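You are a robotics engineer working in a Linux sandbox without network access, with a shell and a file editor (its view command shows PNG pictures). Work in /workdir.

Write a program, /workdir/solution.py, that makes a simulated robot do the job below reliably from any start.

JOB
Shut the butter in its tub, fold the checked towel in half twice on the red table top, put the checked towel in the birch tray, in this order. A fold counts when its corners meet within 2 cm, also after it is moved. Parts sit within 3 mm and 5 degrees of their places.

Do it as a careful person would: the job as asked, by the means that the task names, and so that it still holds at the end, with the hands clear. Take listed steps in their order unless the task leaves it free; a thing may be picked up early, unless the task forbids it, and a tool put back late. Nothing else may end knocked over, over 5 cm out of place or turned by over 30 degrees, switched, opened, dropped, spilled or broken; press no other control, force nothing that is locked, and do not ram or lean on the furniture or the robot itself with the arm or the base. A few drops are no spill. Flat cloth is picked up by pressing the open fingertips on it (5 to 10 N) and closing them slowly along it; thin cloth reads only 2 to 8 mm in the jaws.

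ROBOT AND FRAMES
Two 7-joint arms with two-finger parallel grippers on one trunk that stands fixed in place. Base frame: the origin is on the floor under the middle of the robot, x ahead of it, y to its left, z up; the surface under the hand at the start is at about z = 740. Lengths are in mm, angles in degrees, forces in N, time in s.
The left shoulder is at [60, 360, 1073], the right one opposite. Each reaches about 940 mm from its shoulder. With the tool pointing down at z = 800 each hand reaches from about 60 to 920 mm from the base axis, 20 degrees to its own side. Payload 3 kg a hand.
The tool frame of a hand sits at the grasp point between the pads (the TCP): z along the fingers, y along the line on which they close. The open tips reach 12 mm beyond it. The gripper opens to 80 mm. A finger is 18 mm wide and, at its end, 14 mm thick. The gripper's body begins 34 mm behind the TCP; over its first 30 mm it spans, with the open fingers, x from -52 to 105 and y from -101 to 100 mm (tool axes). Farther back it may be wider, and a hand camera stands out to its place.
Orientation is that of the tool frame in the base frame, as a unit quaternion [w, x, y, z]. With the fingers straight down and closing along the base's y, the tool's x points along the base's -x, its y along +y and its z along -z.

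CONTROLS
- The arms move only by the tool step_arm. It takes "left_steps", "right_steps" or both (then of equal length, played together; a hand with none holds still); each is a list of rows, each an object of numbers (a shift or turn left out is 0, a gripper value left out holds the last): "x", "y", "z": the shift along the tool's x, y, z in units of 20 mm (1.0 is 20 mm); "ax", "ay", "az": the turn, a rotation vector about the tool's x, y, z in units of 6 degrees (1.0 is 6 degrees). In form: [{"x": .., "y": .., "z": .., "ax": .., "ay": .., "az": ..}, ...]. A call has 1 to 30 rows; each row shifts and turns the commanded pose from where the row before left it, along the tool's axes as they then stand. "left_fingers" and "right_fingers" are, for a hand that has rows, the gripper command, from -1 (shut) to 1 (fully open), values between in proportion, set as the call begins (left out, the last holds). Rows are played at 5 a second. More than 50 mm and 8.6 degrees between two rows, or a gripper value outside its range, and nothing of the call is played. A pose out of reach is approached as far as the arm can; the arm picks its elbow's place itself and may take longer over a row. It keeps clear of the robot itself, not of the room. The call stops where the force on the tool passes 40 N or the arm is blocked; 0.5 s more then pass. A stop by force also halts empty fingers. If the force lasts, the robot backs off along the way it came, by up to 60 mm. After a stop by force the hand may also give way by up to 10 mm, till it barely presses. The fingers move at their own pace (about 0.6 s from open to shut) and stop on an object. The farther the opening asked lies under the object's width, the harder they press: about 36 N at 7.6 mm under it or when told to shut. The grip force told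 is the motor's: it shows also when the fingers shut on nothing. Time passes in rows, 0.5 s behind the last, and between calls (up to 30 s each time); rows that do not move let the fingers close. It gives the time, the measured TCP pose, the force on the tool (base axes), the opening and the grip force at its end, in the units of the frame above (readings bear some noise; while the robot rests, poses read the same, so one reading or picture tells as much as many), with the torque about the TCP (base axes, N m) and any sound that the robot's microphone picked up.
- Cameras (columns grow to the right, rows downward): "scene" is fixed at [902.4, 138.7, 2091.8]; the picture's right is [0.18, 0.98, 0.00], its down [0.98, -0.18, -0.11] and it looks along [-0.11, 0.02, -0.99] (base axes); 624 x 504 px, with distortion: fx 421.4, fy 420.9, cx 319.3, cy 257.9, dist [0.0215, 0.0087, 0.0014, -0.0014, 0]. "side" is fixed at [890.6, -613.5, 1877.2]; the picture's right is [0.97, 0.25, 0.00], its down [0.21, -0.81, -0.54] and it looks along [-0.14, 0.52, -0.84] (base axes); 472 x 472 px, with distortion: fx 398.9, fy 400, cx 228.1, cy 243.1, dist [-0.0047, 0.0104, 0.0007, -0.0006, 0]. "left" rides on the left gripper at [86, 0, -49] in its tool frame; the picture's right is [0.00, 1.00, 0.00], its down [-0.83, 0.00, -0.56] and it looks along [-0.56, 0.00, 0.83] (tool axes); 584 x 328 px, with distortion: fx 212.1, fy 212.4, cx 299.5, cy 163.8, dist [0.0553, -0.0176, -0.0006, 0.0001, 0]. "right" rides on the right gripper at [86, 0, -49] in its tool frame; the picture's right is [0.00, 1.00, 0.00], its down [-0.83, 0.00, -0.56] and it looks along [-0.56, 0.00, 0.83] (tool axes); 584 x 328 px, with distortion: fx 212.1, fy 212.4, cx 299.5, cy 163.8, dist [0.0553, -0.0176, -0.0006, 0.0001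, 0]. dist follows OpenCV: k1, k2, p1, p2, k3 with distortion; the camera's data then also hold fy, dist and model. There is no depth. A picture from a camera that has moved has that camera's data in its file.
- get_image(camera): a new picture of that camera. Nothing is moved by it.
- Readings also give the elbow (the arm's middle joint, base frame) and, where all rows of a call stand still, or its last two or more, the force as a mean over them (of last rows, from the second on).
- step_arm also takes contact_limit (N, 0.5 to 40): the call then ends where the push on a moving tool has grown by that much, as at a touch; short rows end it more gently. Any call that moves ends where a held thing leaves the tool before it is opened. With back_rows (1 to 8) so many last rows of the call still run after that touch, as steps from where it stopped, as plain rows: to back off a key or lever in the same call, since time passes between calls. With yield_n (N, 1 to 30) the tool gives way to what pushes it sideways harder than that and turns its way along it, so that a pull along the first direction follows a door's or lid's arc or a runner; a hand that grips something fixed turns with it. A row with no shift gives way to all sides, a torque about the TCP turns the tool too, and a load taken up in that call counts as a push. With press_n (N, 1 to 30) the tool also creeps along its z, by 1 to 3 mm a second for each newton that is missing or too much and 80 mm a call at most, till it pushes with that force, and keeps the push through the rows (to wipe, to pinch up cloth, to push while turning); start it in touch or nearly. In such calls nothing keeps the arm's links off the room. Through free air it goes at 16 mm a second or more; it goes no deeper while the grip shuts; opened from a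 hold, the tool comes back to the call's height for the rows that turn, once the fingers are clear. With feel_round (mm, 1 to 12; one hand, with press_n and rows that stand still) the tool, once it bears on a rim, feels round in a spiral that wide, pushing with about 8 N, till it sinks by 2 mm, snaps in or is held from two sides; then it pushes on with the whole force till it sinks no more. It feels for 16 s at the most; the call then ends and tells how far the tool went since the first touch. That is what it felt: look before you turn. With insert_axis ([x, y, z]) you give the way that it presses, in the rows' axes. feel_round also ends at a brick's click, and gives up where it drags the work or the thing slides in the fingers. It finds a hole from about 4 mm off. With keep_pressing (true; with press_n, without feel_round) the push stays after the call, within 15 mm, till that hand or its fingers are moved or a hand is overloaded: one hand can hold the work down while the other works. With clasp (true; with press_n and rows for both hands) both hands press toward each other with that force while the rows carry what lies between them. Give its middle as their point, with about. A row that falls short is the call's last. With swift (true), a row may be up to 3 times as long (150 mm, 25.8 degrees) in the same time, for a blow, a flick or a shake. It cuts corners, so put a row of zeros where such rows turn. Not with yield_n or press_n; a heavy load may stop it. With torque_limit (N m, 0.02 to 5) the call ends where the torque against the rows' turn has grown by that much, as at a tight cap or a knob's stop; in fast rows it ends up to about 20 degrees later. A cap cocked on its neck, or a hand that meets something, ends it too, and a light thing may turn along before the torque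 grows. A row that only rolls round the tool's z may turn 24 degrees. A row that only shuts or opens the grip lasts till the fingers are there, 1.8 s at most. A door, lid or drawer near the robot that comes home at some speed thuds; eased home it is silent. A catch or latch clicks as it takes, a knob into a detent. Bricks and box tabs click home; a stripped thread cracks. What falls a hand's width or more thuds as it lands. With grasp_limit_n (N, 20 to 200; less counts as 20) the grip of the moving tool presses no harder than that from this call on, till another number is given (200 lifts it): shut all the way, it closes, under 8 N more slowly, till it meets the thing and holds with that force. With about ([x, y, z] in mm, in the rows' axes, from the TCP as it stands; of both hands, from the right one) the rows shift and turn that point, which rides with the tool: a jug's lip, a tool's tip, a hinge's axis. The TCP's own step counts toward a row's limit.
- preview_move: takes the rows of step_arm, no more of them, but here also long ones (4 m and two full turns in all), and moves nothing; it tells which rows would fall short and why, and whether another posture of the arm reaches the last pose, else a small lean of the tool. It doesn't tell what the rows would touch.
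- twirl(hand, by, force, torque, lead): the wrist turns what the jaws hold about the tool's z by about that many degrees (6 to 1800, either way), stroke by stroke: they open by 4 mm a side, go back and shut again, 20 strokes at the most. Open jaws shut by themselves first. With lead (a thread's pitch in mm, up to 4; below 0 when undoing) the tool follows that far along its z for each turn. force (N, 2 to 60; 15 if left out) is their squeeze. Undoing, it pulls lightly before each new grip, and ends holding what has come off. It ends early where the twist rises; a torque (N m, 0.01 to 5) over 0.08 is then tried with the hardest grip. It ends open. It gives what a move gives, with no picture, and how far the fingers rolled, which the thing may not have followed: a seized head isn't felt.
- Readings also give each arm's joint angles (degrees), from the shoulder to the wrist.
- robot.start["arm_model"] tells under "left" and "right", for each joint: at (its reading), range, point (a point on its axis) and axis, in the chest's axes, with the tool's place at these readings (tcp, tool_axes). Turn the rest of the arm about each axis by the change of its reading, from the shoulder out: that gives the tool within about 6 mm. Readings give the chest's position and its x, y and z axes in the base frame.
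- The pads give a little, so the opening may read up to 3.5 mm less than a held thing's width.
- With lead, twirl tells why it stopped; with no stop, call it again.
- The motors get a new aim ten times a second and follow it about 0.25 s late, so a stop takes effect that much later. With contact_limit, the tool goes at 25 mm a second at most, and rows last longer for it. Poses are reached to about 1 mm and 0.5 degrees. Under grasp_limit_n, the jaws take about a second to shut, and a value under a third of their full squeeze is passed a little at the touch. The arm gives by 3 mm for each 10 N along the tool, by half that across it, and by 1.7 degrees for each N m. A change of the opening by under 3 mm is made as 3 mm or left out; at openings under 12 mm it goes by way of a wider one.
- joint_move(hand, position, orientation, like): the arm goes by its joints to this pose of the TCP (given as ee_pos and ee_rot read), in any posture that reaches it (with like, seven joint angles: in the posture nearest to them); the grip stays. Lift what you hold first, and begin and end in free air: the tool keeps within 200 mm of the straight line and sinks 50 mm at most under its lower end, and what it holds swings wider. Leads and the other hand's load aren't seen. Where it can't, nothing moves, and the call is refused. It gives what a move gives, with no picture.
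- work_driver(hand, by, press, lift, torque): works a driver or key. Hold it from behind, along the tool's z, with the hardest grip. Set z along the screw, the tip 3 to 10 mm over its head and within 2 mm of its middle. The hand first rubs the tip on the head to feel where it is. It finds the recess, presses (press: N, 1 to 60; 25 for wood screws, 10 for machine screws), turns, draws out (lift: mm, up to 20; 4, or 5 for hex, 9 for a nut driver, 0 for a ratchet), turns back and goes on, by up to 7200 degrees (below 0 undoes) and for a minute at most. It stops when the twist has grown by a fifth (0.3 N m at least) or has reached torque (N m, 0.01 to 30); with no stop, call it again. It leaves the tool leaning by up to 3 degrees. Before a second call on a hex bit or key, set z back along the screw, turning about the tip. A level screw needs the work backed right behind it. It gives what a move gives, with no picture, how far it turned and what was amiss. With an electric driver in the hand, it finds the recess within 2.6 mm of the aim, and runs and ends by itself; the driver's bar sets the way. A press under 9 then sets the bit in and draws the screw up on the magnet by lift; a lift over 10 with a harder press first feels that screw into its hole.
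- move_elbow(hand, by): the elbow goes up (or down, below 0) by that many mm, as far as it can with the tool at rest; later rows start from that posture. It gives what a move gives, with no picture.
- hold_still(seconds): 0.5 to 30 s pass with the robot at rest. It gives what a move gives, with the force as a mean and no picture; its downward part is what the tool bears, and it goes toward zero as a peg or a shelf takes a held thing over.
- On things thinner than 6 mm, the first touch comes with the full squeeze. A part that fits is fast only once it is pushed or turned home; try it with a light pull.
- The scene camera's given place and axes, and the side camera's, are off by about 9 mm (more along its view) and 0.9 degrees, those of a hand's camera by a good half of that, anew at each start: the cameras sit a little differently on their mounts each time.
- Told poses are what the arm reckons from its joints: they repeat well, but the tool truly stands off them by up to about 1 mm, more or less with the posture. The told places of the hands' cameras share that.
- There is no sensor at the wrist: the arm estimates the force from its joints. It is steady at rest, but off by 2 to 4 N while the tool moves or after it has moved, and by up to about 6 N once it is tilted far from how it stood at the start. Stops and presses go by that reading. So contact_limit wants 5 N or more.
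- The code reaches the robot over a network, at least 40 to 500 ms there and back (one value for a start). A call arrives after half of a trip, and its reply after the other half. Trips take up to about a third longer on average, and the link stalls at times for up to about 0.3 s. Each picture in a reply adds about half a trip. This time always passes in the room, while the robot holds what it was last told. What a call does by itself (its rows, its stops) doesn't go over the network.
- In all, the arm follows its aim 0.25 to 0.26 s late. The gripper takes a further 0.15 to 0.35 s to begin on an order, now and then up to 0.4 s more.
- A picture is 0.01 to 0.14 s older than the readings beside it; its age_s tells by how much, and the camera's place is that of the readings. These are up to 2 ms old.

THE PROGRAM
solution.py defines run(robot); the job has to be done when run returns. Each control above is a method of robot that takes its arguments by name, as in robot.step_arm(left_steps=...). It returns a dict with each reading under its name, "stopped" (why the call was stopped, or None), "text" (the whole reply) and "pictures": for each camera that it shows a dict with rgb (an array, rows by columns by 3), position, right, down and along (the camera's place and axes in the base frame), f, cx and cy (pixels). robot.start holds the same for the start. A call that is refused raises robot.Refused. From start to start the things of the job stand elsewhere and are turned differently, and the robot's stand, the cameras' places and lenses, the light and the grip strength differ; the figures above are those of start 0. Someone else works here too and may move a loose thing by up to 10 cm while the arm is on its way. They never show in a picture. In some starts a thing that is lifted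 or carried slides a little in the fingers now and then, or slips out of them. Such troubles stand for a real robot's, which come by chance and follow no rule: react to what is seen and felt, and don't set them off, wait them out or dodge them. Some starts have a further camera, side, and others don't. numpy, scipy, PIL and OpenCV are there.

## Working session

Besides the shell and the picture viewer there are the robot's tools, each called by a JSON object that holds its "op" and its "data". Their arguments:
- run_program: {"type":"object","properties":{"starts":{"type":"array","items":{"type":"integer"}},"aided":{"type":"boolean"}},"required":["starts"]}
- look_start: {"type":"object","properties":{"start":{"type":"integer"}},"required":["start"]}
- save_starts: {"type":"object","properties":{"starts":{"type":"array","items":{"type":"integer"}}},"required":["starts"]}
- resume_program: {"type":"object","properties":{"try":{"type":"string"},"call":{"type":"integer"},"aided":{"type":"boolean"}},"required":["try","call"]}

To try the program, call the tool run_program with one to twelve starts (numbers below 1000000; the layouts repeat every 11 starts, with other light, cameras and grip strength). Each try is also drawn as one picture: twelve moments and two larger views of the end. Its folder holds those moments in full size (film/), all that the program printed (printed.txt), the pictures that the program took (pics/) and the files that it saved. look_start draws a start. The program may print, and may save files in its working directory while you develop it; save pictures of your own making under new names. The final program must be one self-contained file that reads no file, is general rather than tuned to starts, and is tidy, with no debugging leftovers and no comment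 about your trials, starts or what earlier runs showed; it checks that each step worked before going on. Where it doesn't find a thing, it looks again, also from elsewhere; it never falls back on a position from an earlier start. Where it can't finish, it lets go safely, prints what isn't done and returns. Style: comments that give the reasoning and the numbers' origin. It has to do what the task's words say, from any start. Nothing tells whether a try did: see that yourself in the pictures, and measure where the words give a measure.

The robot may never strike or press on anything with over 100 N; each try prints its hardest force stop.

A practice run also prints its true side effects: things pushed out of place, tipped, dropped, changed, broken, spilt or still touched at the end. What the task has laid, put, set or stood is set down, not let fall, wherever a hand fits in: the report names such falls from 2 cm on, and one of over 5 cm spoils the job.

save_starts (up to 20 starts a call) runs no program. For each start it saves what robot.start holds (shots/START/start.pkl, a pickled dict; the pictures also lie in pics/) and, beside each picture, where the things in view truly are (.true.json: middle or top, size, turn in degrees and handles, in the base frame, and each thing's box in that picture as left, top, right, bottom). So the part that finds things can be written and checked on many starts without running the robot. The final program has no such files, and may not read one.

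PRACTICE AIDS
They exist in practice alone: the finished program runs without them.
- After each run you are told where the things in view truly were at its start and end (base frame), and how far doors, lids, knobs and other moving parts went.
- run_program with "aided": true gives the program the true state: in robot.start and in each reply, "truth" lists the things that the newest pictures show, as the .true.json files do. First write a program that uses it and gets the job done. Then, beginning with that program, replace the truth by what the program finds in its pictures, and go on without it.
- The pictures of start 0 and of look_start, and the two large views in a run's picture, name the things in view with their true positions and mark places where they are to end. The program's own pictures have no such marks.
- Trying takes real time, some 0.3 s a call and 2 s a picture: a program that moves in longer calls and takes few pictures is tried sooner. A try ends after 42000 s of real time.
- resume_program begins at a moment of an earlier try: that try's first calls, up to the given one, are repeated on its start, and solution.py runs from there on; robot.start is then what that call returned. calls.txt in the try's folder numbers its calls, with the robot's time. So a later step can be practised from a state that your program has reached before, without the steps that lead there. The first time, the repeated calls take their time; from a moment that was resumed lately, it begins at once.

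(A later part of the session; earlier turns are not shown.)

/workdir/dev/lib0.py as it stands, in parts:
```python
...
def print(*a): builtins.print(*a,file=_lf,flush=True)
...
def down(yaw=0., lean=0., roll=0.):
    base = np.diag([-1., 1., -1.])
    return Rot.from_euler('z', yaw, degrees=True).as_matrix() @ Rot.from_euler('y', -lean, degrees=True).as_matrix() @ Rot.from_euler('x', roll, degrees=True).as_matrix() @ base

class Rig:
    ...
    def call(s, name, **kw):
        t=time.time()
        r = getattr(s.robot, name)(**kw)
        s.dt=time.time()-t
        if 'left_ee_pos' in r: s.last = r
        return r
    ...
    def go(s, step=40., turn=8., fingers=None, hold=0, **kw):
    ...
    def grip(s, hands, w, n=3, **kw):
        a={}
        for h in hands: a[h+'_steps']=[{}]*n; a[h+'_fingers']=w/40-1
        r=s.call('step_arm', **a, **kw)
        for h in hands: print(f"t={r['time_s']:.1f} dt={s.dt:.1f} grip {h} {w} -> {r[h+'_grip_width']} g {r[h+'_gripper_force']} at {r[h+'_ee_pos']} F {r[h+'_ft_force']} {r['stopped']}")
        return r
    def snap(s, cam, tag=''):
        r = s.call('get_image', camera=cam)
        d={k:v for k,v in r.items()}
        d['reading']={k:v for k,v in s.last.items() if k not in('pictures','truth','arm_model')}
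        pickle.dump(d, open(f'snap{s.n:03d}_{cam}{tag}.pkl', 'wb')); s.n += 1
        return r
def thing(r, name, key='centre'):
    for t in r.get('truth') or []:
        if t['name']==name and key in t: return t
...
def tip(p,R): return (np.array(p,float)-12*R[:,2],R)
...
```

{"op": "run_program", "data": {"starts": [22,47,21], "aided": true}}

```text
start 22: the program ran to its end; ended at 104 s after 85 calls; force stops 0; side effects: none; picture: runs/019_start22/film.png
truly, at the start (base frame, mm): butter tub middle [840.0, 356.0, 770.0], turned -112.0 degrees; fluted butter pat middle [579.0, 287.0, 766.0], turned -77.0 degrees; butter tub lid middle [704.0, 378.0, 759.0], turned -96.0 degrees; checked towel middle [780.0, -5.0, 742.0], its own corners [[631.0, -233.0, 741.0], [929.0, -232.0, 741.0], [933.0, 224.0, 741.0], [625.0, 224.0, 741.0]], 98% lying open; red table top top [820.0, -55.0, 740.0], turned -90.0 degrees; birch tray top [799.0, -399.0, 745.0], turned -93.0 degrees; birch tray middle [799.0, -399.0, 754.0], turned -93.0 degrees
truly, at the end (base frame, mm): butter tub middle [840.0, 356.0, 770.0], turned -112.0 degrees; fluted butter pat middle [579.0, 286.0, 766.0], turned -76.0 degrees; butter tub lid middle [703.0, 379.0, 759.0], turned -96.0 degrees; checked towel middle [780.0, -5.0, 742.0], its own corners [[631.0, -233.0, 741.0], [929.0, -232.0, 741.0], [933.0, 224.0, 741.0], [625.0, 224.0, 741.0]], 98% lying open; red table top top [820.0, -55.0, 740.0], turned -90.0 degrees; birch tray top [799.0, -399.0, 745.0], turned -93.0 degrees; round butter board middle [579.0, 287.0, 744.0], turned -77.0 degrees; birch tray middle [799.0, -399.0, 754.0], turned -93.0 degrees

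start 47: the program ran to its end; ended at 105 s after 85 calls; force stops 0; side effects: fresh butter broken; picture: runs/019_start47/film.png
truly, at the start (base frame, mm): butter tub middle [850.0, 339.0, 770.0], turned -54.0 degrees; fluted butter pat middle [592.0, 304.0, 766.0], turned -72.0 degrees; butter tub lid middle [711.0, 342.0, 759.0], turned -90.0 degrees; checked towel middle [780.0, -5.0, 742.0], its own corners [[631.0, -233.0, 741.0], [929.0, -232.0, 741.0], [933.0, 224.0, 741.0], [625.0, 224.0, 741.0]], 98% lying open; red table top top [820.0, -55.0, 740.0], turned -90.0 degrees; birch tray top [765.0, -398.0, 745.0], turned -99.0 degrees; round butter board middle [592.0, 304.0, 744.0], turned -72.0 degrees; birch tray middle [765.0, -398.0, 754.0], turned -99.0 degrees
truly, at the end (base frame, mm): butter tub middle [850.0, 339.0, 770.0], turned -54.0 degrees; fluted butter pat middle [591.0, 303.0, 766.0], turned -73.0 degrees; butter tub lid middle [711.0, 341.0, 759.0], turned -90.0 degrees; checked towel middle [780.0, -5.0, 742.0], its own corners [[631.0, -233.0, 741.0], [929.0, -232.0, 741.0], [933.0, 224.0, 741.0], [625.0, 224.0, 741.0]], 98% lying open; red table top top [820.0, -55.0, 740.0], turned -90.0 degrees; birch tray top [765.0, -398.0, 745.0], turned -99.0 degrees; round butter board middle [592.0, 304.0, 744.0], turned -72.0 degrees; birch tray middle [765.0, -398.0, 754.0], turned -99.0 degrees

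start 21: the program ran to its end; ended at 119 s after 85 calls; force stops 0; side effects: none; picture: runs/019_start21/film.png
truly, at the start (base frame, mm): butter tub middle [851.0, 370.0, 770.0], turned -109.0 degrees; fluted butter pat middle [590.0, 354.0, 766.0], turned -101.0 degrees; butter tub lid middle [724.0, 372.0, 759.0], turned -87.0 degrees; checked towel middle [780.0, -5.0, 742.0], its own corners [[631.0, -233.0, 741.0], [929.0, -232.0, 741.0], [933.0, 224.0, 741.0], [625.0, 224.0, 741.0]], 98% lying open; red table top top [820.0, -55.0, 740.0], turned -90.0 degrees; birch tray top [769.0, -416.0, 745.0], turned -88.0 degrees; round butter board middle [590.0, 354.0, 744.0], turned -101.0 degrees; birch tray middle [769.0, -416.0, 754.0], turned -88.0 degrees
truly, at the end (base frame, mm): butter tub middle [851.0, 370.0, 770.0], turned -109.0 degrees; fluted butter pat middle [591.0, 355.0, 766.0], turned -102.0 degrees; butter tub lid middle [722.0, 374.0, 759.0], turned -86.0 degrees; checked towel middle [780.0, -5.0, 742.0], its own corners [[631.0, -233.0, 741.0], [929.0, -232.0, 741.0], [933.0, 224.0, 741.0], [625.0, 224.0, 741.0]], 98% lying open; red table top top [820.0, -55.0, 740.0], turned -90.0 degrees; birch tray top [769.0, -416.0, 745.0], turned -88.0 degrees; round butter board middle [590.0, 354.0, 744.0], turned -101.0 degrees; birch tray middle [769.0, -416.0, 754.0], turned -88.0 degrees
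```

```bash
cd /workdir; for d in runs/019_*; do echo $d; grep SER $d/log.txt; done
```

```text
runs/019_start21
SER 27.5 False {} 1.2:28.0/0.1 2.3:28.0/0.0 3.4:28.0/0.1 4.4:28.0/0.2
SER 26.5 False {} 5.6:27.3/3.2 6.7:27.3/2.8 7.7:27.3/2.9 8.8:27.3/2.4
SER 25.5 False {} 5.6:27.3/4.1 6.6:27.3/3.4 7.7:27.3/3.7 8.8:27.3/3.8
SER 24.5 False {} 5.6:26.9/5.8 6.7:26.9/5.8 7.8:26.9/5.7 8.8:26.9/5.8
SER 22.5 False {} 1.8:26.6/19.3 2.8:26.6/19.1 3.9:26.6/19.6 5.0:26.6/19.4
SER 27.5 True {} 1.3:28.0/0.3 2.4:28.0/0.3 3.5:28.0/0.2 4.5:28.0/0.8
SER 26.5 True {} 5.6:27.6/1.1 6.7:27.6/1.0 7.7:27.6/1.7 8.8:27.6/1.5
SER 25.5 True {} 5.6:27.3/2.7 6.8:27.3/3.2 7.9:27.3/3.8 8.9:27.3/3.8
SER 24.5 True {} 1.0:26.9/5.6 2.1:26.9/5.9 3.1:26.9/5.7 4.2:26.9/5.9
SER 22.5 True {} 1.7:26.6/19.6 2.8:26.6/19.0 3.9:26.6/18.8 5.0:26.6/19.3
SER 38.5 True {} 1.2:41.3/7.5 2.2:41.3/7.0 3.3:41.3/7.6 4.4:41.3/6.7 5.4:41.3/7.0 6.5:41.3/6.5
SER 38.5 True {} 1.2:41.6/6.6 2.3:41.6/7.2 3.3:41.6/6.8 4.4:41.6/6.7 5.5:41.6/6.6 6.6:41.6/6.9
SER 38.5 True {} 1.2:41.6/6.5 2.2:41.6/6.8 3.3:41.6/7.3 4.4:41.6/7.0 5.4:41.6/7.2 6.5:41.6/6.7
runs/019_start22
SER 27.5 False {} 1.1:28.0/0.0 2.2:28.0/0.1 3.2:28.0/0.0 4.3:28.0/0.0
SER 26.5 False {} 1.1:26.6/36.4 2.2:26.3/36.3 3.2:26.3/36.6 4.3:26.3/36.7
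SER 25.5 False {} 1.4:26.9/17.6 2.4:26.9/17.3 3.5:26.9/18.1 4.5:26.9/17.4
SER 24.5 False {} 1.3:26.9/17.5 2.4:26.9/18.0 3.5:26.9/17.2 4.5:26.9/17.4
SER 22.5 False {} 1.1:26.6/24.5 2.2:26.6/24.2 3.2:26.6/24.3 4.3:26.6/24.6
SER 27.5 True {} 5.6:27.7/0.8 6.7:27.7/0.4 7.7:27.7/0.9 8.8:27.7/0.5
SER 26.5 True {} 1.9:26.3/36.5! 2.9:26.3/36.0 4.0:26.3/36.1 5.0:26.3/36.2
SER 25.5 True {} 1.4:26.9/17.1 2.4:26.9/17.3 3.5:26.9/17.7 4.6:26.9/17.9
SER 24.5 True {} 1.4:26.9/17.2 2.4:26.9/17.6 3.5:26.9/17.4 4.5:26.9/17.3
SER 22.5 True {} 1.2:26.6/25.4 2.2:26.6/25.5 3.3:26.6/25.6 4.3:26.6/25.6
SER 38.5 True {} 1.7:39.8/10.9 2.7:39.8/10.8 3.8:39.8/10.1 4.9:39.8/10.2 5.9:39.8/10.7 7.0:39.8/10.4
SER 38.5 True {} 2.0:40.3/8.4 3.0:40.0/7.7 4.1:40.0/8.4 5.1:40.0/8.4 6.2:40.0/7.7 7.2:40.0/8.1
SER 38.5 True {} 1.3:40.3/8.6 2.4:40.3/8.5 3.4:40.3/9.0 4.5:40.3/8.7 5.5:40.3/7.9 6.6:40.3/8.6
runs/019_start47
SER 27.5 False {} 1.2:28.1/0.0 2.3:28.1/0.3 3.5:28.1/0.2 4.6:28.1/0.6
SER 26.5 False {} 1.5:26.5/38.5! 2.6:26.5/38.1 3.7:26.5/38.8 4.8:26.5/38.6
SER 25.5 False {} 1.4:26.7/18.0 2.5:26.7/17.7 3.6:26.7/17.5 4.7:26.7/17.3
SER 24.5 False {} 1.0:26.7/18.2 2.1:26.7/17.9 3.2:26.7/17.9 4.3:26.7/17.6
SER 22.5 False {} 1.3:26.5/30.4 2.4:26.5/31.1 3.5:26.5/30.3 4.6:26.5/30.7
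SER 27.5 True {} 5.6:27.8/0.8 6.7:27.8/0.9 7.8:27.8/1.1 8.9:27.8/0.9
SER 26.5 True {} 1.0:26.5/38.7 2.1:26.5/38.0 3.2:26.5/38.7 4.3:26.5/38.4
SER 25.5 True {} 1.4:26.7/18.6 2.4:26.7/17.9 3.5:26.7/18.0 4.6:26.7/18.0
SER 24.5 True {} 1.2:26.7/17.8 2.3:26.7/18.8 3.4:26.7/18.0 4.5:26.7/18.7
SER 22.5 True {} 1.4:26.5/33.5 2.6:26.5/33.3 3.7:26.5/33.5 4.8:26.5/33.6
SER 38.5 True {} 2.1:38.1/0.1! 3.2:38.3/0.9 4.3:38.3/0.3 5.4:38.3/0.7 6.5:38.3/0.5 7.5:38.3/0.6
SER 38.5 True {} 1.2:39.2/11.2 2.3:38.1/0.1 3.3:38.1/0.1 4.5:38.1/0.1 5.5:38.1/0.1 6.6:38.1/0.1
SER 38.5 True {} 1.1:39.2/4.3 2.2:39.2/5.0 3.3:39.2/3.7 4.4:39.2/4.2 5.5:39.2/4.2 6.6:39.2/4.3
```

```bash
cd /workdir; cat > dev/e17.py <<'E'
def P3(p,z): return np.array([p[0],p[1],z])
def loc(g,n):
    return np.array(thing(g.last,n)['centre'])
def probe(g,w,**kw):
    g.call('step_arm',left_steps=[{}],left_fingers=(w+6)/40-1,**kw)
    t0=g.last['time_s']
    a=g.call('step_arm',left_steps=[{}],left_fingers=w/40-1)
    b=g.call('hold_still',seconds=0.5)
    print('P',round(w,2),round(a['time_s']-t0,1),a['left_grip_width'],a['left_gripper_force'],b['left_grip_width'],b['left_gripper_force'],'!' if a['stopped'] else '')
    return a,b
def run(robot):
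    g=Rig(robot); k=int(robot.start['pictures']['scene']['position'][1]*10)%2
    kw=[{},dict(grasp_limit_n=20)][k]
    g.go(left=([640,300,1000],down(0,0)),right=([560,-330,1000],down(0,0)),fingers=0)
    print('FMAX',g.last['left_gripper_force'],kw)
    g.grip(['left'],62,n=1)
    g.snap('left','_o')
    def T(p,z): return tip(P3(p,z),R)
    for yaw in (0,-90):
        R=down(yaw)
        b=loc(g,'fluted butter pat')
        g.go(left=T(b,830),fingers=62)
        b=loc(g,'fluted butter pat');z=b[2]+18-14
        g.go(left=T(b,z)); print('TRY',yaw)
        for w in np.arange(44.2,39,-0.3):
            a,c=probe(g,w,**kw)
            if c['left_gripper_force']>10 or min(a['left_grip_width'],c['left_grip_width'])<w-1 or a['stopped'] or a['left_gripper_force']>10: break
        g.grip(['left'],62,n=1)
        g.go(left=T(b,830))
E
cat dev/lib0.py dev/e17.py > solution.py; cat > dev/gs2.py <<'E'
import sys,re,glob
for d in sorted(glob.glob(f'runs/{sys.argv[1]}_*')):
    t=open(d+'/log.txt').read(); print(d,re.search('FMAX.*',t).group(0))
    for b in t.split('TRY')[1:]:
        o=[]
        for l in b.split('\n'):
            if l.startswith('P '):
                v=l.split()[1:]
                if float(v[3])>0.45 or float(v[5])>0.45 or abs(float(v[2])-float(v[0]))>1: o.append(f"{v[0]}{'L' if float(v[1])>3 else ''}>{v[2]}/{v[3]}"+(f",{v[4]}/{v[5]}" if abs(float(v[5])-float(v[3]))>1.5 or abs(float(v[4])-float(v[2]))>.5 else '')+''.join(v[6:]))
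        print('  ',' '.join(o))
E
```

```text
(no output)
```

{"op": "run_program", "data": {"starts": [22,25,37,12,21,47,43,35], "aided": true}}

```text
start 22: the program ran to its end; ended at 75 s after 65 calls; force stops 0; side effects: fresh butter broken; picture: runs/020_start22/film.png
truly, at the start (base frame, mm): butter tub middle [840.0, 356.0, 770.0], turned -112.0 degrees; fluted butter pat middle [579.0, 287.0, 766.0], turned -77.0 degrees; butter tub lid middle [704.0, 378.0, 759.0], turned -96.0 degrees; checked towel middle [780.0, -5.0, 742.0], its own corners [[631.0, -233.0, 741.0], [929.0, -232.0, 741.0], [933.0, 224.0, 741.0], [625.0, 224.0, 741.0]], 98% lying open; red table top top [820.0, -55.0, 740.0], turned -90.0 degrees; birch tray top [799.0, -399.0, 745.0], turned -93.0 degrees; birch tray middle [799.0, -399.0, 754.0], turned -93.0 degrees
truly, at the end (base frame, mm): butter tub middle [840.0, 356.0, 770.0], turned -112.0 degrees; fluted butter pat middle [576.0, 287.0, 766.0], turned -81.0 degrees; butter tub lid middle [704.0, 378.0, 759.0], turned -96.0 degrees; checked towel middle [780.0, -5.0, 742.0], its own corners [[631.0, -233.0, 741.0], [929.0, -232.0, 741.0], [933.0, 224.0, 741.0], [625.0, 224.0, 741.0]], 98% lying open; red table top top [820.0, -55.0, 740.0], turned -90.0 degrees; birch tray top [799.0, -399.0, 745.0], turned -93.0 degrees; round butter board middle [579.0, 287.0, 744.0], turned -77.0 degrees; birch tray middle [799.0, -399.0, 754.0], turned -93.0 degrees

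start 25: the program ran to its end; ended at 48 s after 29 calls; force stops 0; side effects: none; picture: runs/020_start25/film.png
truly, at the start (base frame, mm): butter tub middle [850.0, 339.0, 770.0], turned -54.0 degrees; fluted butter pat middle [592.0, 304.0, 766.0], turned -72.0 degrees; butter tub lid middle [711.0, 342.0, 759.0], turned -90.0 degrees; checked towel middle [780.0, -5.0, 742.0], its own corners [[631.0, -233.0, 741.0], [929.0, -232.0, 741.0], [933.0, 224.0, 741.0], [625.0, 224.0, 741.0]], 98% lying open; red table top top [820.0, -55.0, 740.0], turned -90.0 degrees; birch tray top [765.0, -398.0, 745.0], turned -99.0 degrees; birch tray middle [765.0, -398.0, 754.0], turned -99.0 degrees
truly, at the end (base frame, mm): butter tub middle [850.0, 339.0, 770.0], turned -54.0 degrees; fluted butter pat middle [592.0, 305.0, 766.0], turned -72.0 degrees; butter tub lid middle [711.0, 342.0, 759.0], turned -90.0 degrees; checked towel middle [780.0, -5.0, 742.0], its own corners [[631.0, -233.0, 741.0], [929.0, -232.0, 741.0], [933.0, 224.0, 741.0], [625.0, 224.0, 741.0]], 98% lying open; red table top top [820.0, -55.0, 740.0], turned -90.0 degrees; birch tray top [765.0, -398.0, 745.0], turned -99.0 degrees; round butter board middle [592.0, 304.0, 744.0], turned -72.0 degrees; birch tray middle [765.0, -398.0, 754.0], turned -99.0 degrees

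start 37: the program ran to its end; ended at 36 s after 29 calls; force stops 0; side effects: none; picture: runs/020_start37/film.png
truly, at the start (base frame, mm): butter tub middle [853.0, 336.0, 770.0], turned -69.0 degrees; fluted butter pat middle [583.0, 374.0, 766.0], turned -94.0 degrees; butter tub lid middle [711.0, 365.0, 759.0], turned -83.0 degrees; checked towel middle [780.0, -5.0, 742.0], its own corners [[631.0, -233.0, 741.0], [929.0, -232.0, 741.0], [933.0, 224.0, 741.0], [625.0, 224.0, 741.0]], 98% lying open; red table top top [820.0, -55.0, 740.0], turned -90.0 degrees; birch tray top [728.0, -390.0, 745.0], turned -76.0 degrees; round butter board middle [583.0, 374.0, 744.0], turned -94.0 degrees; birch tray middle [728.0, -390.0, 754.0], turned -76.0 degrees
truly, at the end (base frame, mm): butter tub middle [853.0, 336.0, 770.0], turned -69.0 degrees; fluted butter pat middle [583.0, 374.0, 766.0], turned -94.0 degrees; butter tub lid middle [711.0, 365.0, 759.0], turned -83.0 degrees; checked towel middle [780.0, -5.0, 742.0], its own corners [[631.0, -233.0, 741.0], [929.0, -232.0, 741.0], [933.0, 224.0, 741.0], [625.0, 224.0, 741.0]], 98% lying open; red table top top [820.0, -55.0, 740.0], turned -90.0 degrees; birch tray top [728.0, -390.0, 745.0], turned -76.0 degrees; round butter board middle [583.0, 374.0, 744.0], turned -94.0 degrees; birch tray middle [728.0, -390.0, 754.0], turned -76.0 degrees

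start 12: the program ran to its end; ended at 86 s after 65 calls; force stops 0; side effects: none; picture: runs/020_start12/film.png
truly, at the start (base frame, mm): butter tub middle [860.0, 335.0, 770.0], turned -53.0 degrees; fluted butter pat middle [580.0, 341.0, 766.0], turned -80.0 degrees; butter tub lid middle [719.0, 302.0, 759.0], turned -82.0 degrees; checked towel middle [780.0, -5.0, 742.0], its own corners [[631.0, -233.0, 741.0], [929.0, -232.0, 741.0], [933.0, 224.0, 741.0], [625.0, 224.0, 741.0]], 98% lying open; red table top top [820.0, -55.0, 740.0], turned -90.0 degrees; birch tray top [810.0, -401.0, 745.0], turned -84.0 degrees; round butter board middle [580.0, 341.0, 744.0], turned -80.0 degrees; birch tray middle [810.0, -401.0, 754.0], turned -84.0 degrees
truly, at the end (base frame, mm): butter tub middle [860.0, 335.0, 770.0], turned -53.0 degrees; fluted butter pat middle [580.0, 341.0, 766.0], turned -81.0 degrees; butter tub lid middle [719.0, 302.0, 759.0], turned -82.0 degrees; checked towel middle [780.0, -5.0, 742.0], its own corners [[631.0, -233.0, 741.0], [929.0, -232.0, 741.0], [933.0, 224.0, 741.0], [625.0, 224.0, 741.0]], 98% lying open; red table top top [820.0, -55.0, 740.0], turned -90.0 degrees; birch tray top [810.0, -401.0, 745.0], turned -84.0 degrees; round butter board middle [580.0, 341.0, 744.0], turned -80.0 degrees; birch tray middle [810.0, -401.0, 754.0], turned -84.0 degrees

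start 21: the program ran to its end; ended at 52 s after 41 calls; force stops 0; side effects: none; picture: runs/020_start21/film.png
truly, at the start (base frame, mm): butter tub middle [851.0, 370.0, 770.0], turned -109.0 degrees; fluted butter pat middle [590.0, 354.0, 766.0], turned -101.0 degrees; butter tub lid middle [724.0, 372.0, 759.0], turned -87.0 degrees; checked towel middle [780.0, -5.0, 742.0], its own corners [[631.0, -233.0, 741.0], [929.0, -232.0, 741.0], [933.0, 224.0, 741.0], [625.0, 224.0, 741.0]], 98% lying open; red table top top [820.0, -55.0, 740.0], turned -90.0 degrees; birch tray top [769.0, -416.0, 745.0], turned -88.0 degrees; round butter board middle [590.0, 354.0, 744.0], turned -101.0 degrees; birch tray middle [769.0, -416.0, 754.0], turned -88.0 degrees
truly, at the end (base frame, mm): butter tub middle [851.0, 370.0, 770.0], turned -109.0 degrees; fluted butter pat middle [590.0, 356.0, 766.0], turned -101.0 degrees; butter tub lid middle [724.0, 372.0, 759.0], turned -87.0 degrees; checked towel middle [780.0, -5.0, 742.0], its own corners [[631.0, -233.0, 741.0], [929.0, -232.0, 741.0], [933.0, 224.0, 741.0], [625.0, 224.0, 741.0]], 98% lying open; red table top top [820.0, -55.0, 740.0], turned -90.0 degrees; birch tray top [769.0, -416.0, 745.0], turned -88.0 degrees; round butter board middle [590.0, 354.0, 744.0], turned -101.0 degrees; birch tray middle [769.0, -416.0, 754.0], turned -88.0 degrees

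start 47: the program ran to its end; ended at 35 s after 26 calls; force stops 0; side effects: none; picture: runs/020_start47/film.png
truly, at the start (base frame, mm): butter tub middle [850.0, 339.0, 770.0], turned -54.0 degrees; fluted butter pat middle [592.0, 304.0, 766.0], turned -72.0 degrees; butter tub lid middle [711.0, 342.0, 759.0], turned -90.0 degrees; checked towel middle [780.0, -5.0, 742.0], its own corners [[631.0, -233.0, 741.0], [929.0, -232.0, 741.0], [933.0, 224.0, 741.0], [625.0, 224.0, 741.0]], 98% lying open; red table top top [820.0, -55.0, 740.0], turned -90.0 degrees; birch tray top [765.0, -398.0, 745.0], turned -99.0 degrees; round butter board middle [592.0, 304.0, 744.0], turned -72.0 degrees; birch tray middle [765.0, -398.0, 754.0], turned -99.0 degrees
truly, at the end (base frame, mm): butter tub middle [850.0, 339.0, 770.0], turned -54.0 degrees; fluted butter pat middle [591.0, 304.0, 766.0], turned -72.0 degrees; butter tub lid middle [711.0, 342.0, 759.0], turned -90.0 degrees; checked towel middle [780.0, -5.0, 742.0], its own corners [[631.0, -233.0, 741.0], [929.0, -232.0, 741.0], [933.0, 224.0, 741.0], [625.0, 224.0, 741.0]], 98% lying open; red table top top [820.0, -55.0, 740.0], turned -90.0 degrees; birch tray top [765.0, -398.0, 745.0], turned -99.0 degrees; round butter board middle [592.0, 304.0, 744.0], turned -72.0 degrees; birch tray middle [765.0, -398.0, 754.0], turned -99.0 degrees

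start 43: the program ran to its end; ended at 83 s after 56 calls; force stops 0; side effects: none; picture: runs/020_start43/film.png
truly, at the start (base frame, mm): butter tub middle [851.0, 370.0, 770.0], turned -109.0 degrees; fluted butter pat middle [590.0, 354.0, 766.0], turned -101.0 degrees; butter tub lid middle [724.0, 372.0, 759.0], turned -87.0 degrees; checked towel middle [780.0, -5.0, 742.0], its own corners [[631.0, -233.0, 741.0], [929.0, -232.0, 741.0], [933.0, 224.0, 741.0], [625.0, 224.0, 741.0]], 98% lying open; red table top top [820.0, -55.0, 740.0], turned -90.0 degrees; birch tray top [769.0, -416.0, 745.0], turned -88.0 degrees; round butter board middle [590.0, 354.0, 744.0], turned -101.0 degrees; birch tray middle [769.0, -416.0, 754.0], turned -88.0 degrees
truly, at the end (base frame, mm): butter tub middle [851.0, 370.0, 770.0], turned -109.0 degrees; fluted butter pat middle [589.0, 355.0, 766.0], turned -99.0 degrees; butter tub lid middle [724.0, 372.0, 759.0], turned -87.0 degrees; checked towel middle [780.0, -5.0, 742.0], its own corners [[631.0, -233.0, 741.0], [929.0, -232.0, 741.0], [933.0, 224.0, 741.0], [625.0, 224.0, 741.0]], 98% lying open; red table top top [820.0, -55.0, 740.0], turned -90.0 degrees; birch tray top [769.0, -416.0, 745.0], turned -88.0 degrees; round butter board middle [590.0, 354.0, 744.0], turned -101.0 degrees; birch tray middle [769.0, -416.0, 754.0], turned -88.0 degrees

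start 35: the program ran to its end; ended at 38 s after 29 calls; force stops 0; side effects: none; picture: runs/020_start35/film.png
truly, at the start (base frame, mm): butter tub middle [848.0, 311.0, 770.0], turned -70.0 degrees; fluted butter pat middle [583.0, 322.0, 766.0], turned -89.0 degrees; butter tub lid middle [713.0, 372.0, 759.0], turned -81.0 degrees; checked towel middle [780.0, -5.0, 742.0], its own corners [[631.0, -233.0, 741.0], [929.0, -232.0, 741.0], [933.0, 224.0, 741.0], [625.0, 224.0, 741.0]], 98% lying open; red table top top [820.0, -55.0, 740.0], turned -90.0 degrees; birch tray top [711.0, -382.0, 745.0], turned -92.0 degrees; round butter board middle [583.0, 322.0, 744.0], turned -89.0 degrees
truly, at the end (base frame, mm): butter tub middle [848.0, 311.0, 770.0], turned -70.0 degrees; fluted butter pat middle [583.0, 323.0, 766.0], turned -89.0 degrees; butter tub lid middle [713.0, 372.0, 759.0], turned -81.0 degrees; checked towel middle [780.0, -5.0, 742.0], its own corners [[631.0, -233.0, 741.0], [929.0, -232.0, 741.0], [933.0, 224.0, 741.0], [625.0, 224.0, 741.0]], 98% lying open; red table top top [820.0, -55.0, 740.0], turned -90.0 degrees; birch tray top [711.0, -382.0, 745.0], turned -92.0 degrees; round butter board middle [583.0, 322.0, 744.0], turned -89.0 degrees; birch tray middle [711.0, -382.0, 754.0], turned -92.0 degrees
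```

```bash
cd /workdir; python dev/gs2.py 020
```

```text
runs/020_start12 FMAX 32.3 {'grasp_limit_n': 20}
   44.2>43.7/0.0 43.9>43.0/1.5 43.6>44.0/0.3 43.3>45.1/0.1 43.0>42.8/1.7 42.7>42.5/2.4 42.4>42.7/2.2 42.1>41.8/3.7 41.8>41.8/4.2!
   44.2>45.9/0.3 43.6>43.2/1.7 43.3>43.5/6.3,42.7/2.9 43.0>44.7/0.1 42.7>44.7/0.1,42.3/3.1 42.4>42.2/3.1 42.1>42.2/4.3 41.8>42.0/3.6!
runs/020_start21 FMAX 15.6 {'grasp_limit_n': 20}
   44.2>44.1/0.8 43.9>44.1/0.4 43.6>43.8/1.3 43.3>42.7/3.3
   43.9>43.8/1.1 43.3>43.4/1.0 43.0>43.4/0.5 42.7>41.6/16.4,40.2/13.7
runs/020_start22 FMAX 28.4 {'grasp_limit_n': 20}
   44.2>45.4/0.0 43.9>45.4/0.1 43.3>44.5/0.0 43.0>44.5/0.1 42.7>42.8/1.8 42.4>42.6/2.8 42.1>42.6/3.4 41.8>42.3/3.2 41.5>36.1/17.0,42.0/0.1!
   43.9>45.1/0.1 43.6>43.4/0.8 43.3>44.5/0.0 43.0>44.5/0.1 42.7>42.8/1.8 42.4>42.0/3.3 42.1>41.7/3.8!
runs/020_start25 FMAX 26.1 {'grasp_limit_n': 20}
   43.9>43.9/0.4 43.6>42.5/4.1
   43.9>43.7/0.8 43.6>42.5/4.2
runs/020_start35 FMAX 28.9 {}
   44.2>43.9/1.0 43.9>43.9/0.6 43.6>42.5/4.7
   44.2>44.3/0.3 43.6>42.1/4.4
runs/020_start37 FMAX 14.5 {}
   43.9>43.8/1.1 43.6>42.6/3.0
   43.9>43.8/0.3 43.6>42.6/2.8
runs/020_start43 FMAX 33.8 {}
   43.6>43.5/0.9 41.8>42.1/0.2 41.5>40.2/4.3
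   43.3>43.2/1.5 43.0>41.9/5.3
runs/020_start47 FMAX 31.2 {}
   43.9>44.0/0.9 43.6>42.4/4.2
   44.2L>44.3/0.0 43.9>42.4/3.7
```

```bash
cd /workdir; cat > dev/vlib.py <<'E'
import pickle,glob,numpy as np,cv2
def load(f):
    d=pickle.load(open(f,'rb')); cam=[c for c in ('left','right','scene') if '_'+c in f.split('/')[-1]][0]
    return d['pictures'][cam],d
def proj(p,P):
    d=np.asarray(P,float)-p['position']; Z=d@p['along']; x=d@p['right']/Z; y=d@p['down']/Z
    k1,k2,p1,p2,k3=p['dist']; r=x*x+y*y; s=1+k1*r+k2*r*r
    return np.stack([p['f']*(x*s+2*p1*x*y+p2*(r+2*x*x))+p['cx'],p['fy']*(y*s+p1*(r+2*y*y)+2*p2*x*y)+p['cy']],-1)
def thing(d,n,key='centre'):
    for t in d.get('truth') or []:
        if t['name']==n and key in t: return t
E
python - <<'E'
import sys; sys.path.insert(0,'dev')
from vlib import *
fs=sorted(glob.glob('runs/015_*/snap011_left_o.pkl'))+sorted(glob.glob('runs/018_start4*/snap000_left_o.pkl'))
def samp(p,P):
    uv=proj(p,P).round().astype(int); ok=(uv[:,0]>=0)&(uv[:,0]<584)&(uv[:,1]>=0)&(uv[:,1]<230); uv=uv[ok]
    return p['rgb'][uv[:,1],uv[:,0]].astype(float)
rng=np.random.default_rng(0)
def disc(c,r0,r1,z): a=rng.uniform(0,6.3,400); r=rng.uniform(r0,r1,400); return np.c_[c[0]+r*np.cos(a),c[1]+r*np.sin(a),0*a+z]
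ims=[]
for f in fs:
    p,d=load(f); o=[]
    T=samp(p,np.c_[rng.uniform(560,610,900),rng.uniform(-50,220,900),np.full(900,740)])
    W=samp(p,np.c_[rng.uniform(650,900,900),rng.uniform(0,200,900),np.full(900,741)]); bl=W[:,2]/W[:,0]
    S=dict(table=T,white=W[bl<np.percentile(bl,30)],blue=W[bl>np.percentile(bl,95)],lid=samp(p,disc(thing(d,'butter tub lid')['centre'],25,38,760)),butter=samp(p,disc(thing(d,'fluted butter pat')['centre'],0,12,784)))
    for k,v in S.items():
        m=np.median(v,0); o.append(f"{k} {m[0]:3.0f} {np.log(m[1]/m[0]):5.2f} {np.log(m[2]/m[1]):5.2f}")
    print(f[5:16],' | '.join(o)); ims.append(p['rgb'][:,150:,::-1])
cv2.imwrite('dev/m.png',np.vstack([np.hstack(ims[k:k+4]) for k in range(0,20,4)]))
E
```

```text
015_start12 table 128 -0.53 -0.16 | white 227 -0.07 -0.13 | blue 104  0.10  0.19 | lid 197 -0.29 -0.48 | butter 250 -0.11 -0.50
015_start20 table  95 -0.48 -0.09 | white 186  0.00 -0.10 | blue  77  0.22  0.26 | lid 180 -0.22 -0.44 | butter 211 -0.07 -0.55
015_start21 table 122 -0.56 -0.07 | white 192 -0.05 -0.06 | blue  87  0.12  0.29 | lid 196 -0.29 -0.43 | butter 233 -0.10 -0.47
015_start22 table 131 -0.51 -0.05 | white 217 -0.04 -0.05 | blue  94  0.16  0.31 | lid 214 -0.26 -0.38 | butter 255 -0.10 -0.49
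015_start24 table 139 -0.50 -0.09 | white 226 -0.05 -0.07 | blue 105  0.14  0.26 | lid 214 -0.27 -0.43 | butter 255 -0.07 -0.50
015_start25 table 141 -0.49 -0.08 | white 230 -0.02 -0.07 | blue 104  0.17  0.27 | lid 218 -0.25 -0.41 | butter 255 -0.05 -0.47
015_start26 table 131 -0.58 -0.09 | white 213 -0.10 -0.08 | blue  81  0.17  0.33 | lid 205 -0.33 -0.43 | butter 255 -0.14 -0.48
015_start27 table 145 -0.53 -0.10 | white 235 -0.07 -0.08 | blue 112  0.07  0.26 | lid 220 -0.30 -0.43 | butter 255 -0.08 -0.52
015_start28 table 126 -0.45 -0.06 | white 198  0.01 -0.05 | blue  98  0.17  0.23 | lid 185 -0.22 -0.39 | butter 240 -0.08 -0.49
015_start29 table 114 -0.52 -0.11 | white 211 -0.06 -0.11 | blue  95  0.11  0.23 | lid 217 -0.29 -0.46 | butter 231 -0.16 -0.59
015_start30 table 129 -0.57 -0.13 | white 218 -0.11 -0.11 | blue  92  0.10  0.25 | lid 224 -0.33 -0.47 | butter 254 -0.15 -0.54
015_start34 table 120 -0.55 -0.15 | white 215 -0.08 -0.12 | blue  96  0.11  0.22 | lid 203 -0.31 -0.49 | butter 231 -0.16 -0.59
018_start40 table 110 -0.59 -0.16 | white 178 -0.09 -0.13 | blue  80  0.08  0.22 | lid 186 -0.33 -0.52 | butter 226 -0.19 -0.66
018_start41 table 121 -0.52 -0.09 | white 211 -0.05 -0.08 | blue  82  0.18  0.31 | lid 215 -0.28 -0.43 | butter 253 -0.12 -0.52
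018_start42 table 134 -0.48 -0.08 | white 224 -0.01 -0.06 | blue 100  0.19  0.29 | lid 217 -0.24 -0.41 | butter 255 -0.06 -0.52
018_start43 table 113 -0.48 -0.11 | white 212 -0.02 -0.09 | blue  84  0.20  0.30 | lid 226 -0.24 -0.44 | butter 254 -0.05 -0.45
018_start44 table 135 -0.49 -0.14 | white 230 -0.03 -0.11 | blue 102  0.17  0.22 | lid 227 -0.26 -0.46 | butter 255 -0.07 -0.59
018_start45 table 114 -0.52 -0.09 | white 187 -0.03 -0.07 | blue  87  0.15  0.26 | lid 174 -0.26 -0.41 | butter 215 -0.10 -0.51
018_start46 table 141 -0.46 -0.08 | white 225 -0.00 -0.07 | blue 103  0.18  0.28 | lid 211 -0.22 -0.40 | butter 255 -0.02 -0.49
018_start47 table 131 -0.53 -0.10 | white 213 -0.05 -0.09 | blue  98  0.12  0.25 | lid 209 -0.28 -0.43 | butter 246 -0.10 -0.50
```

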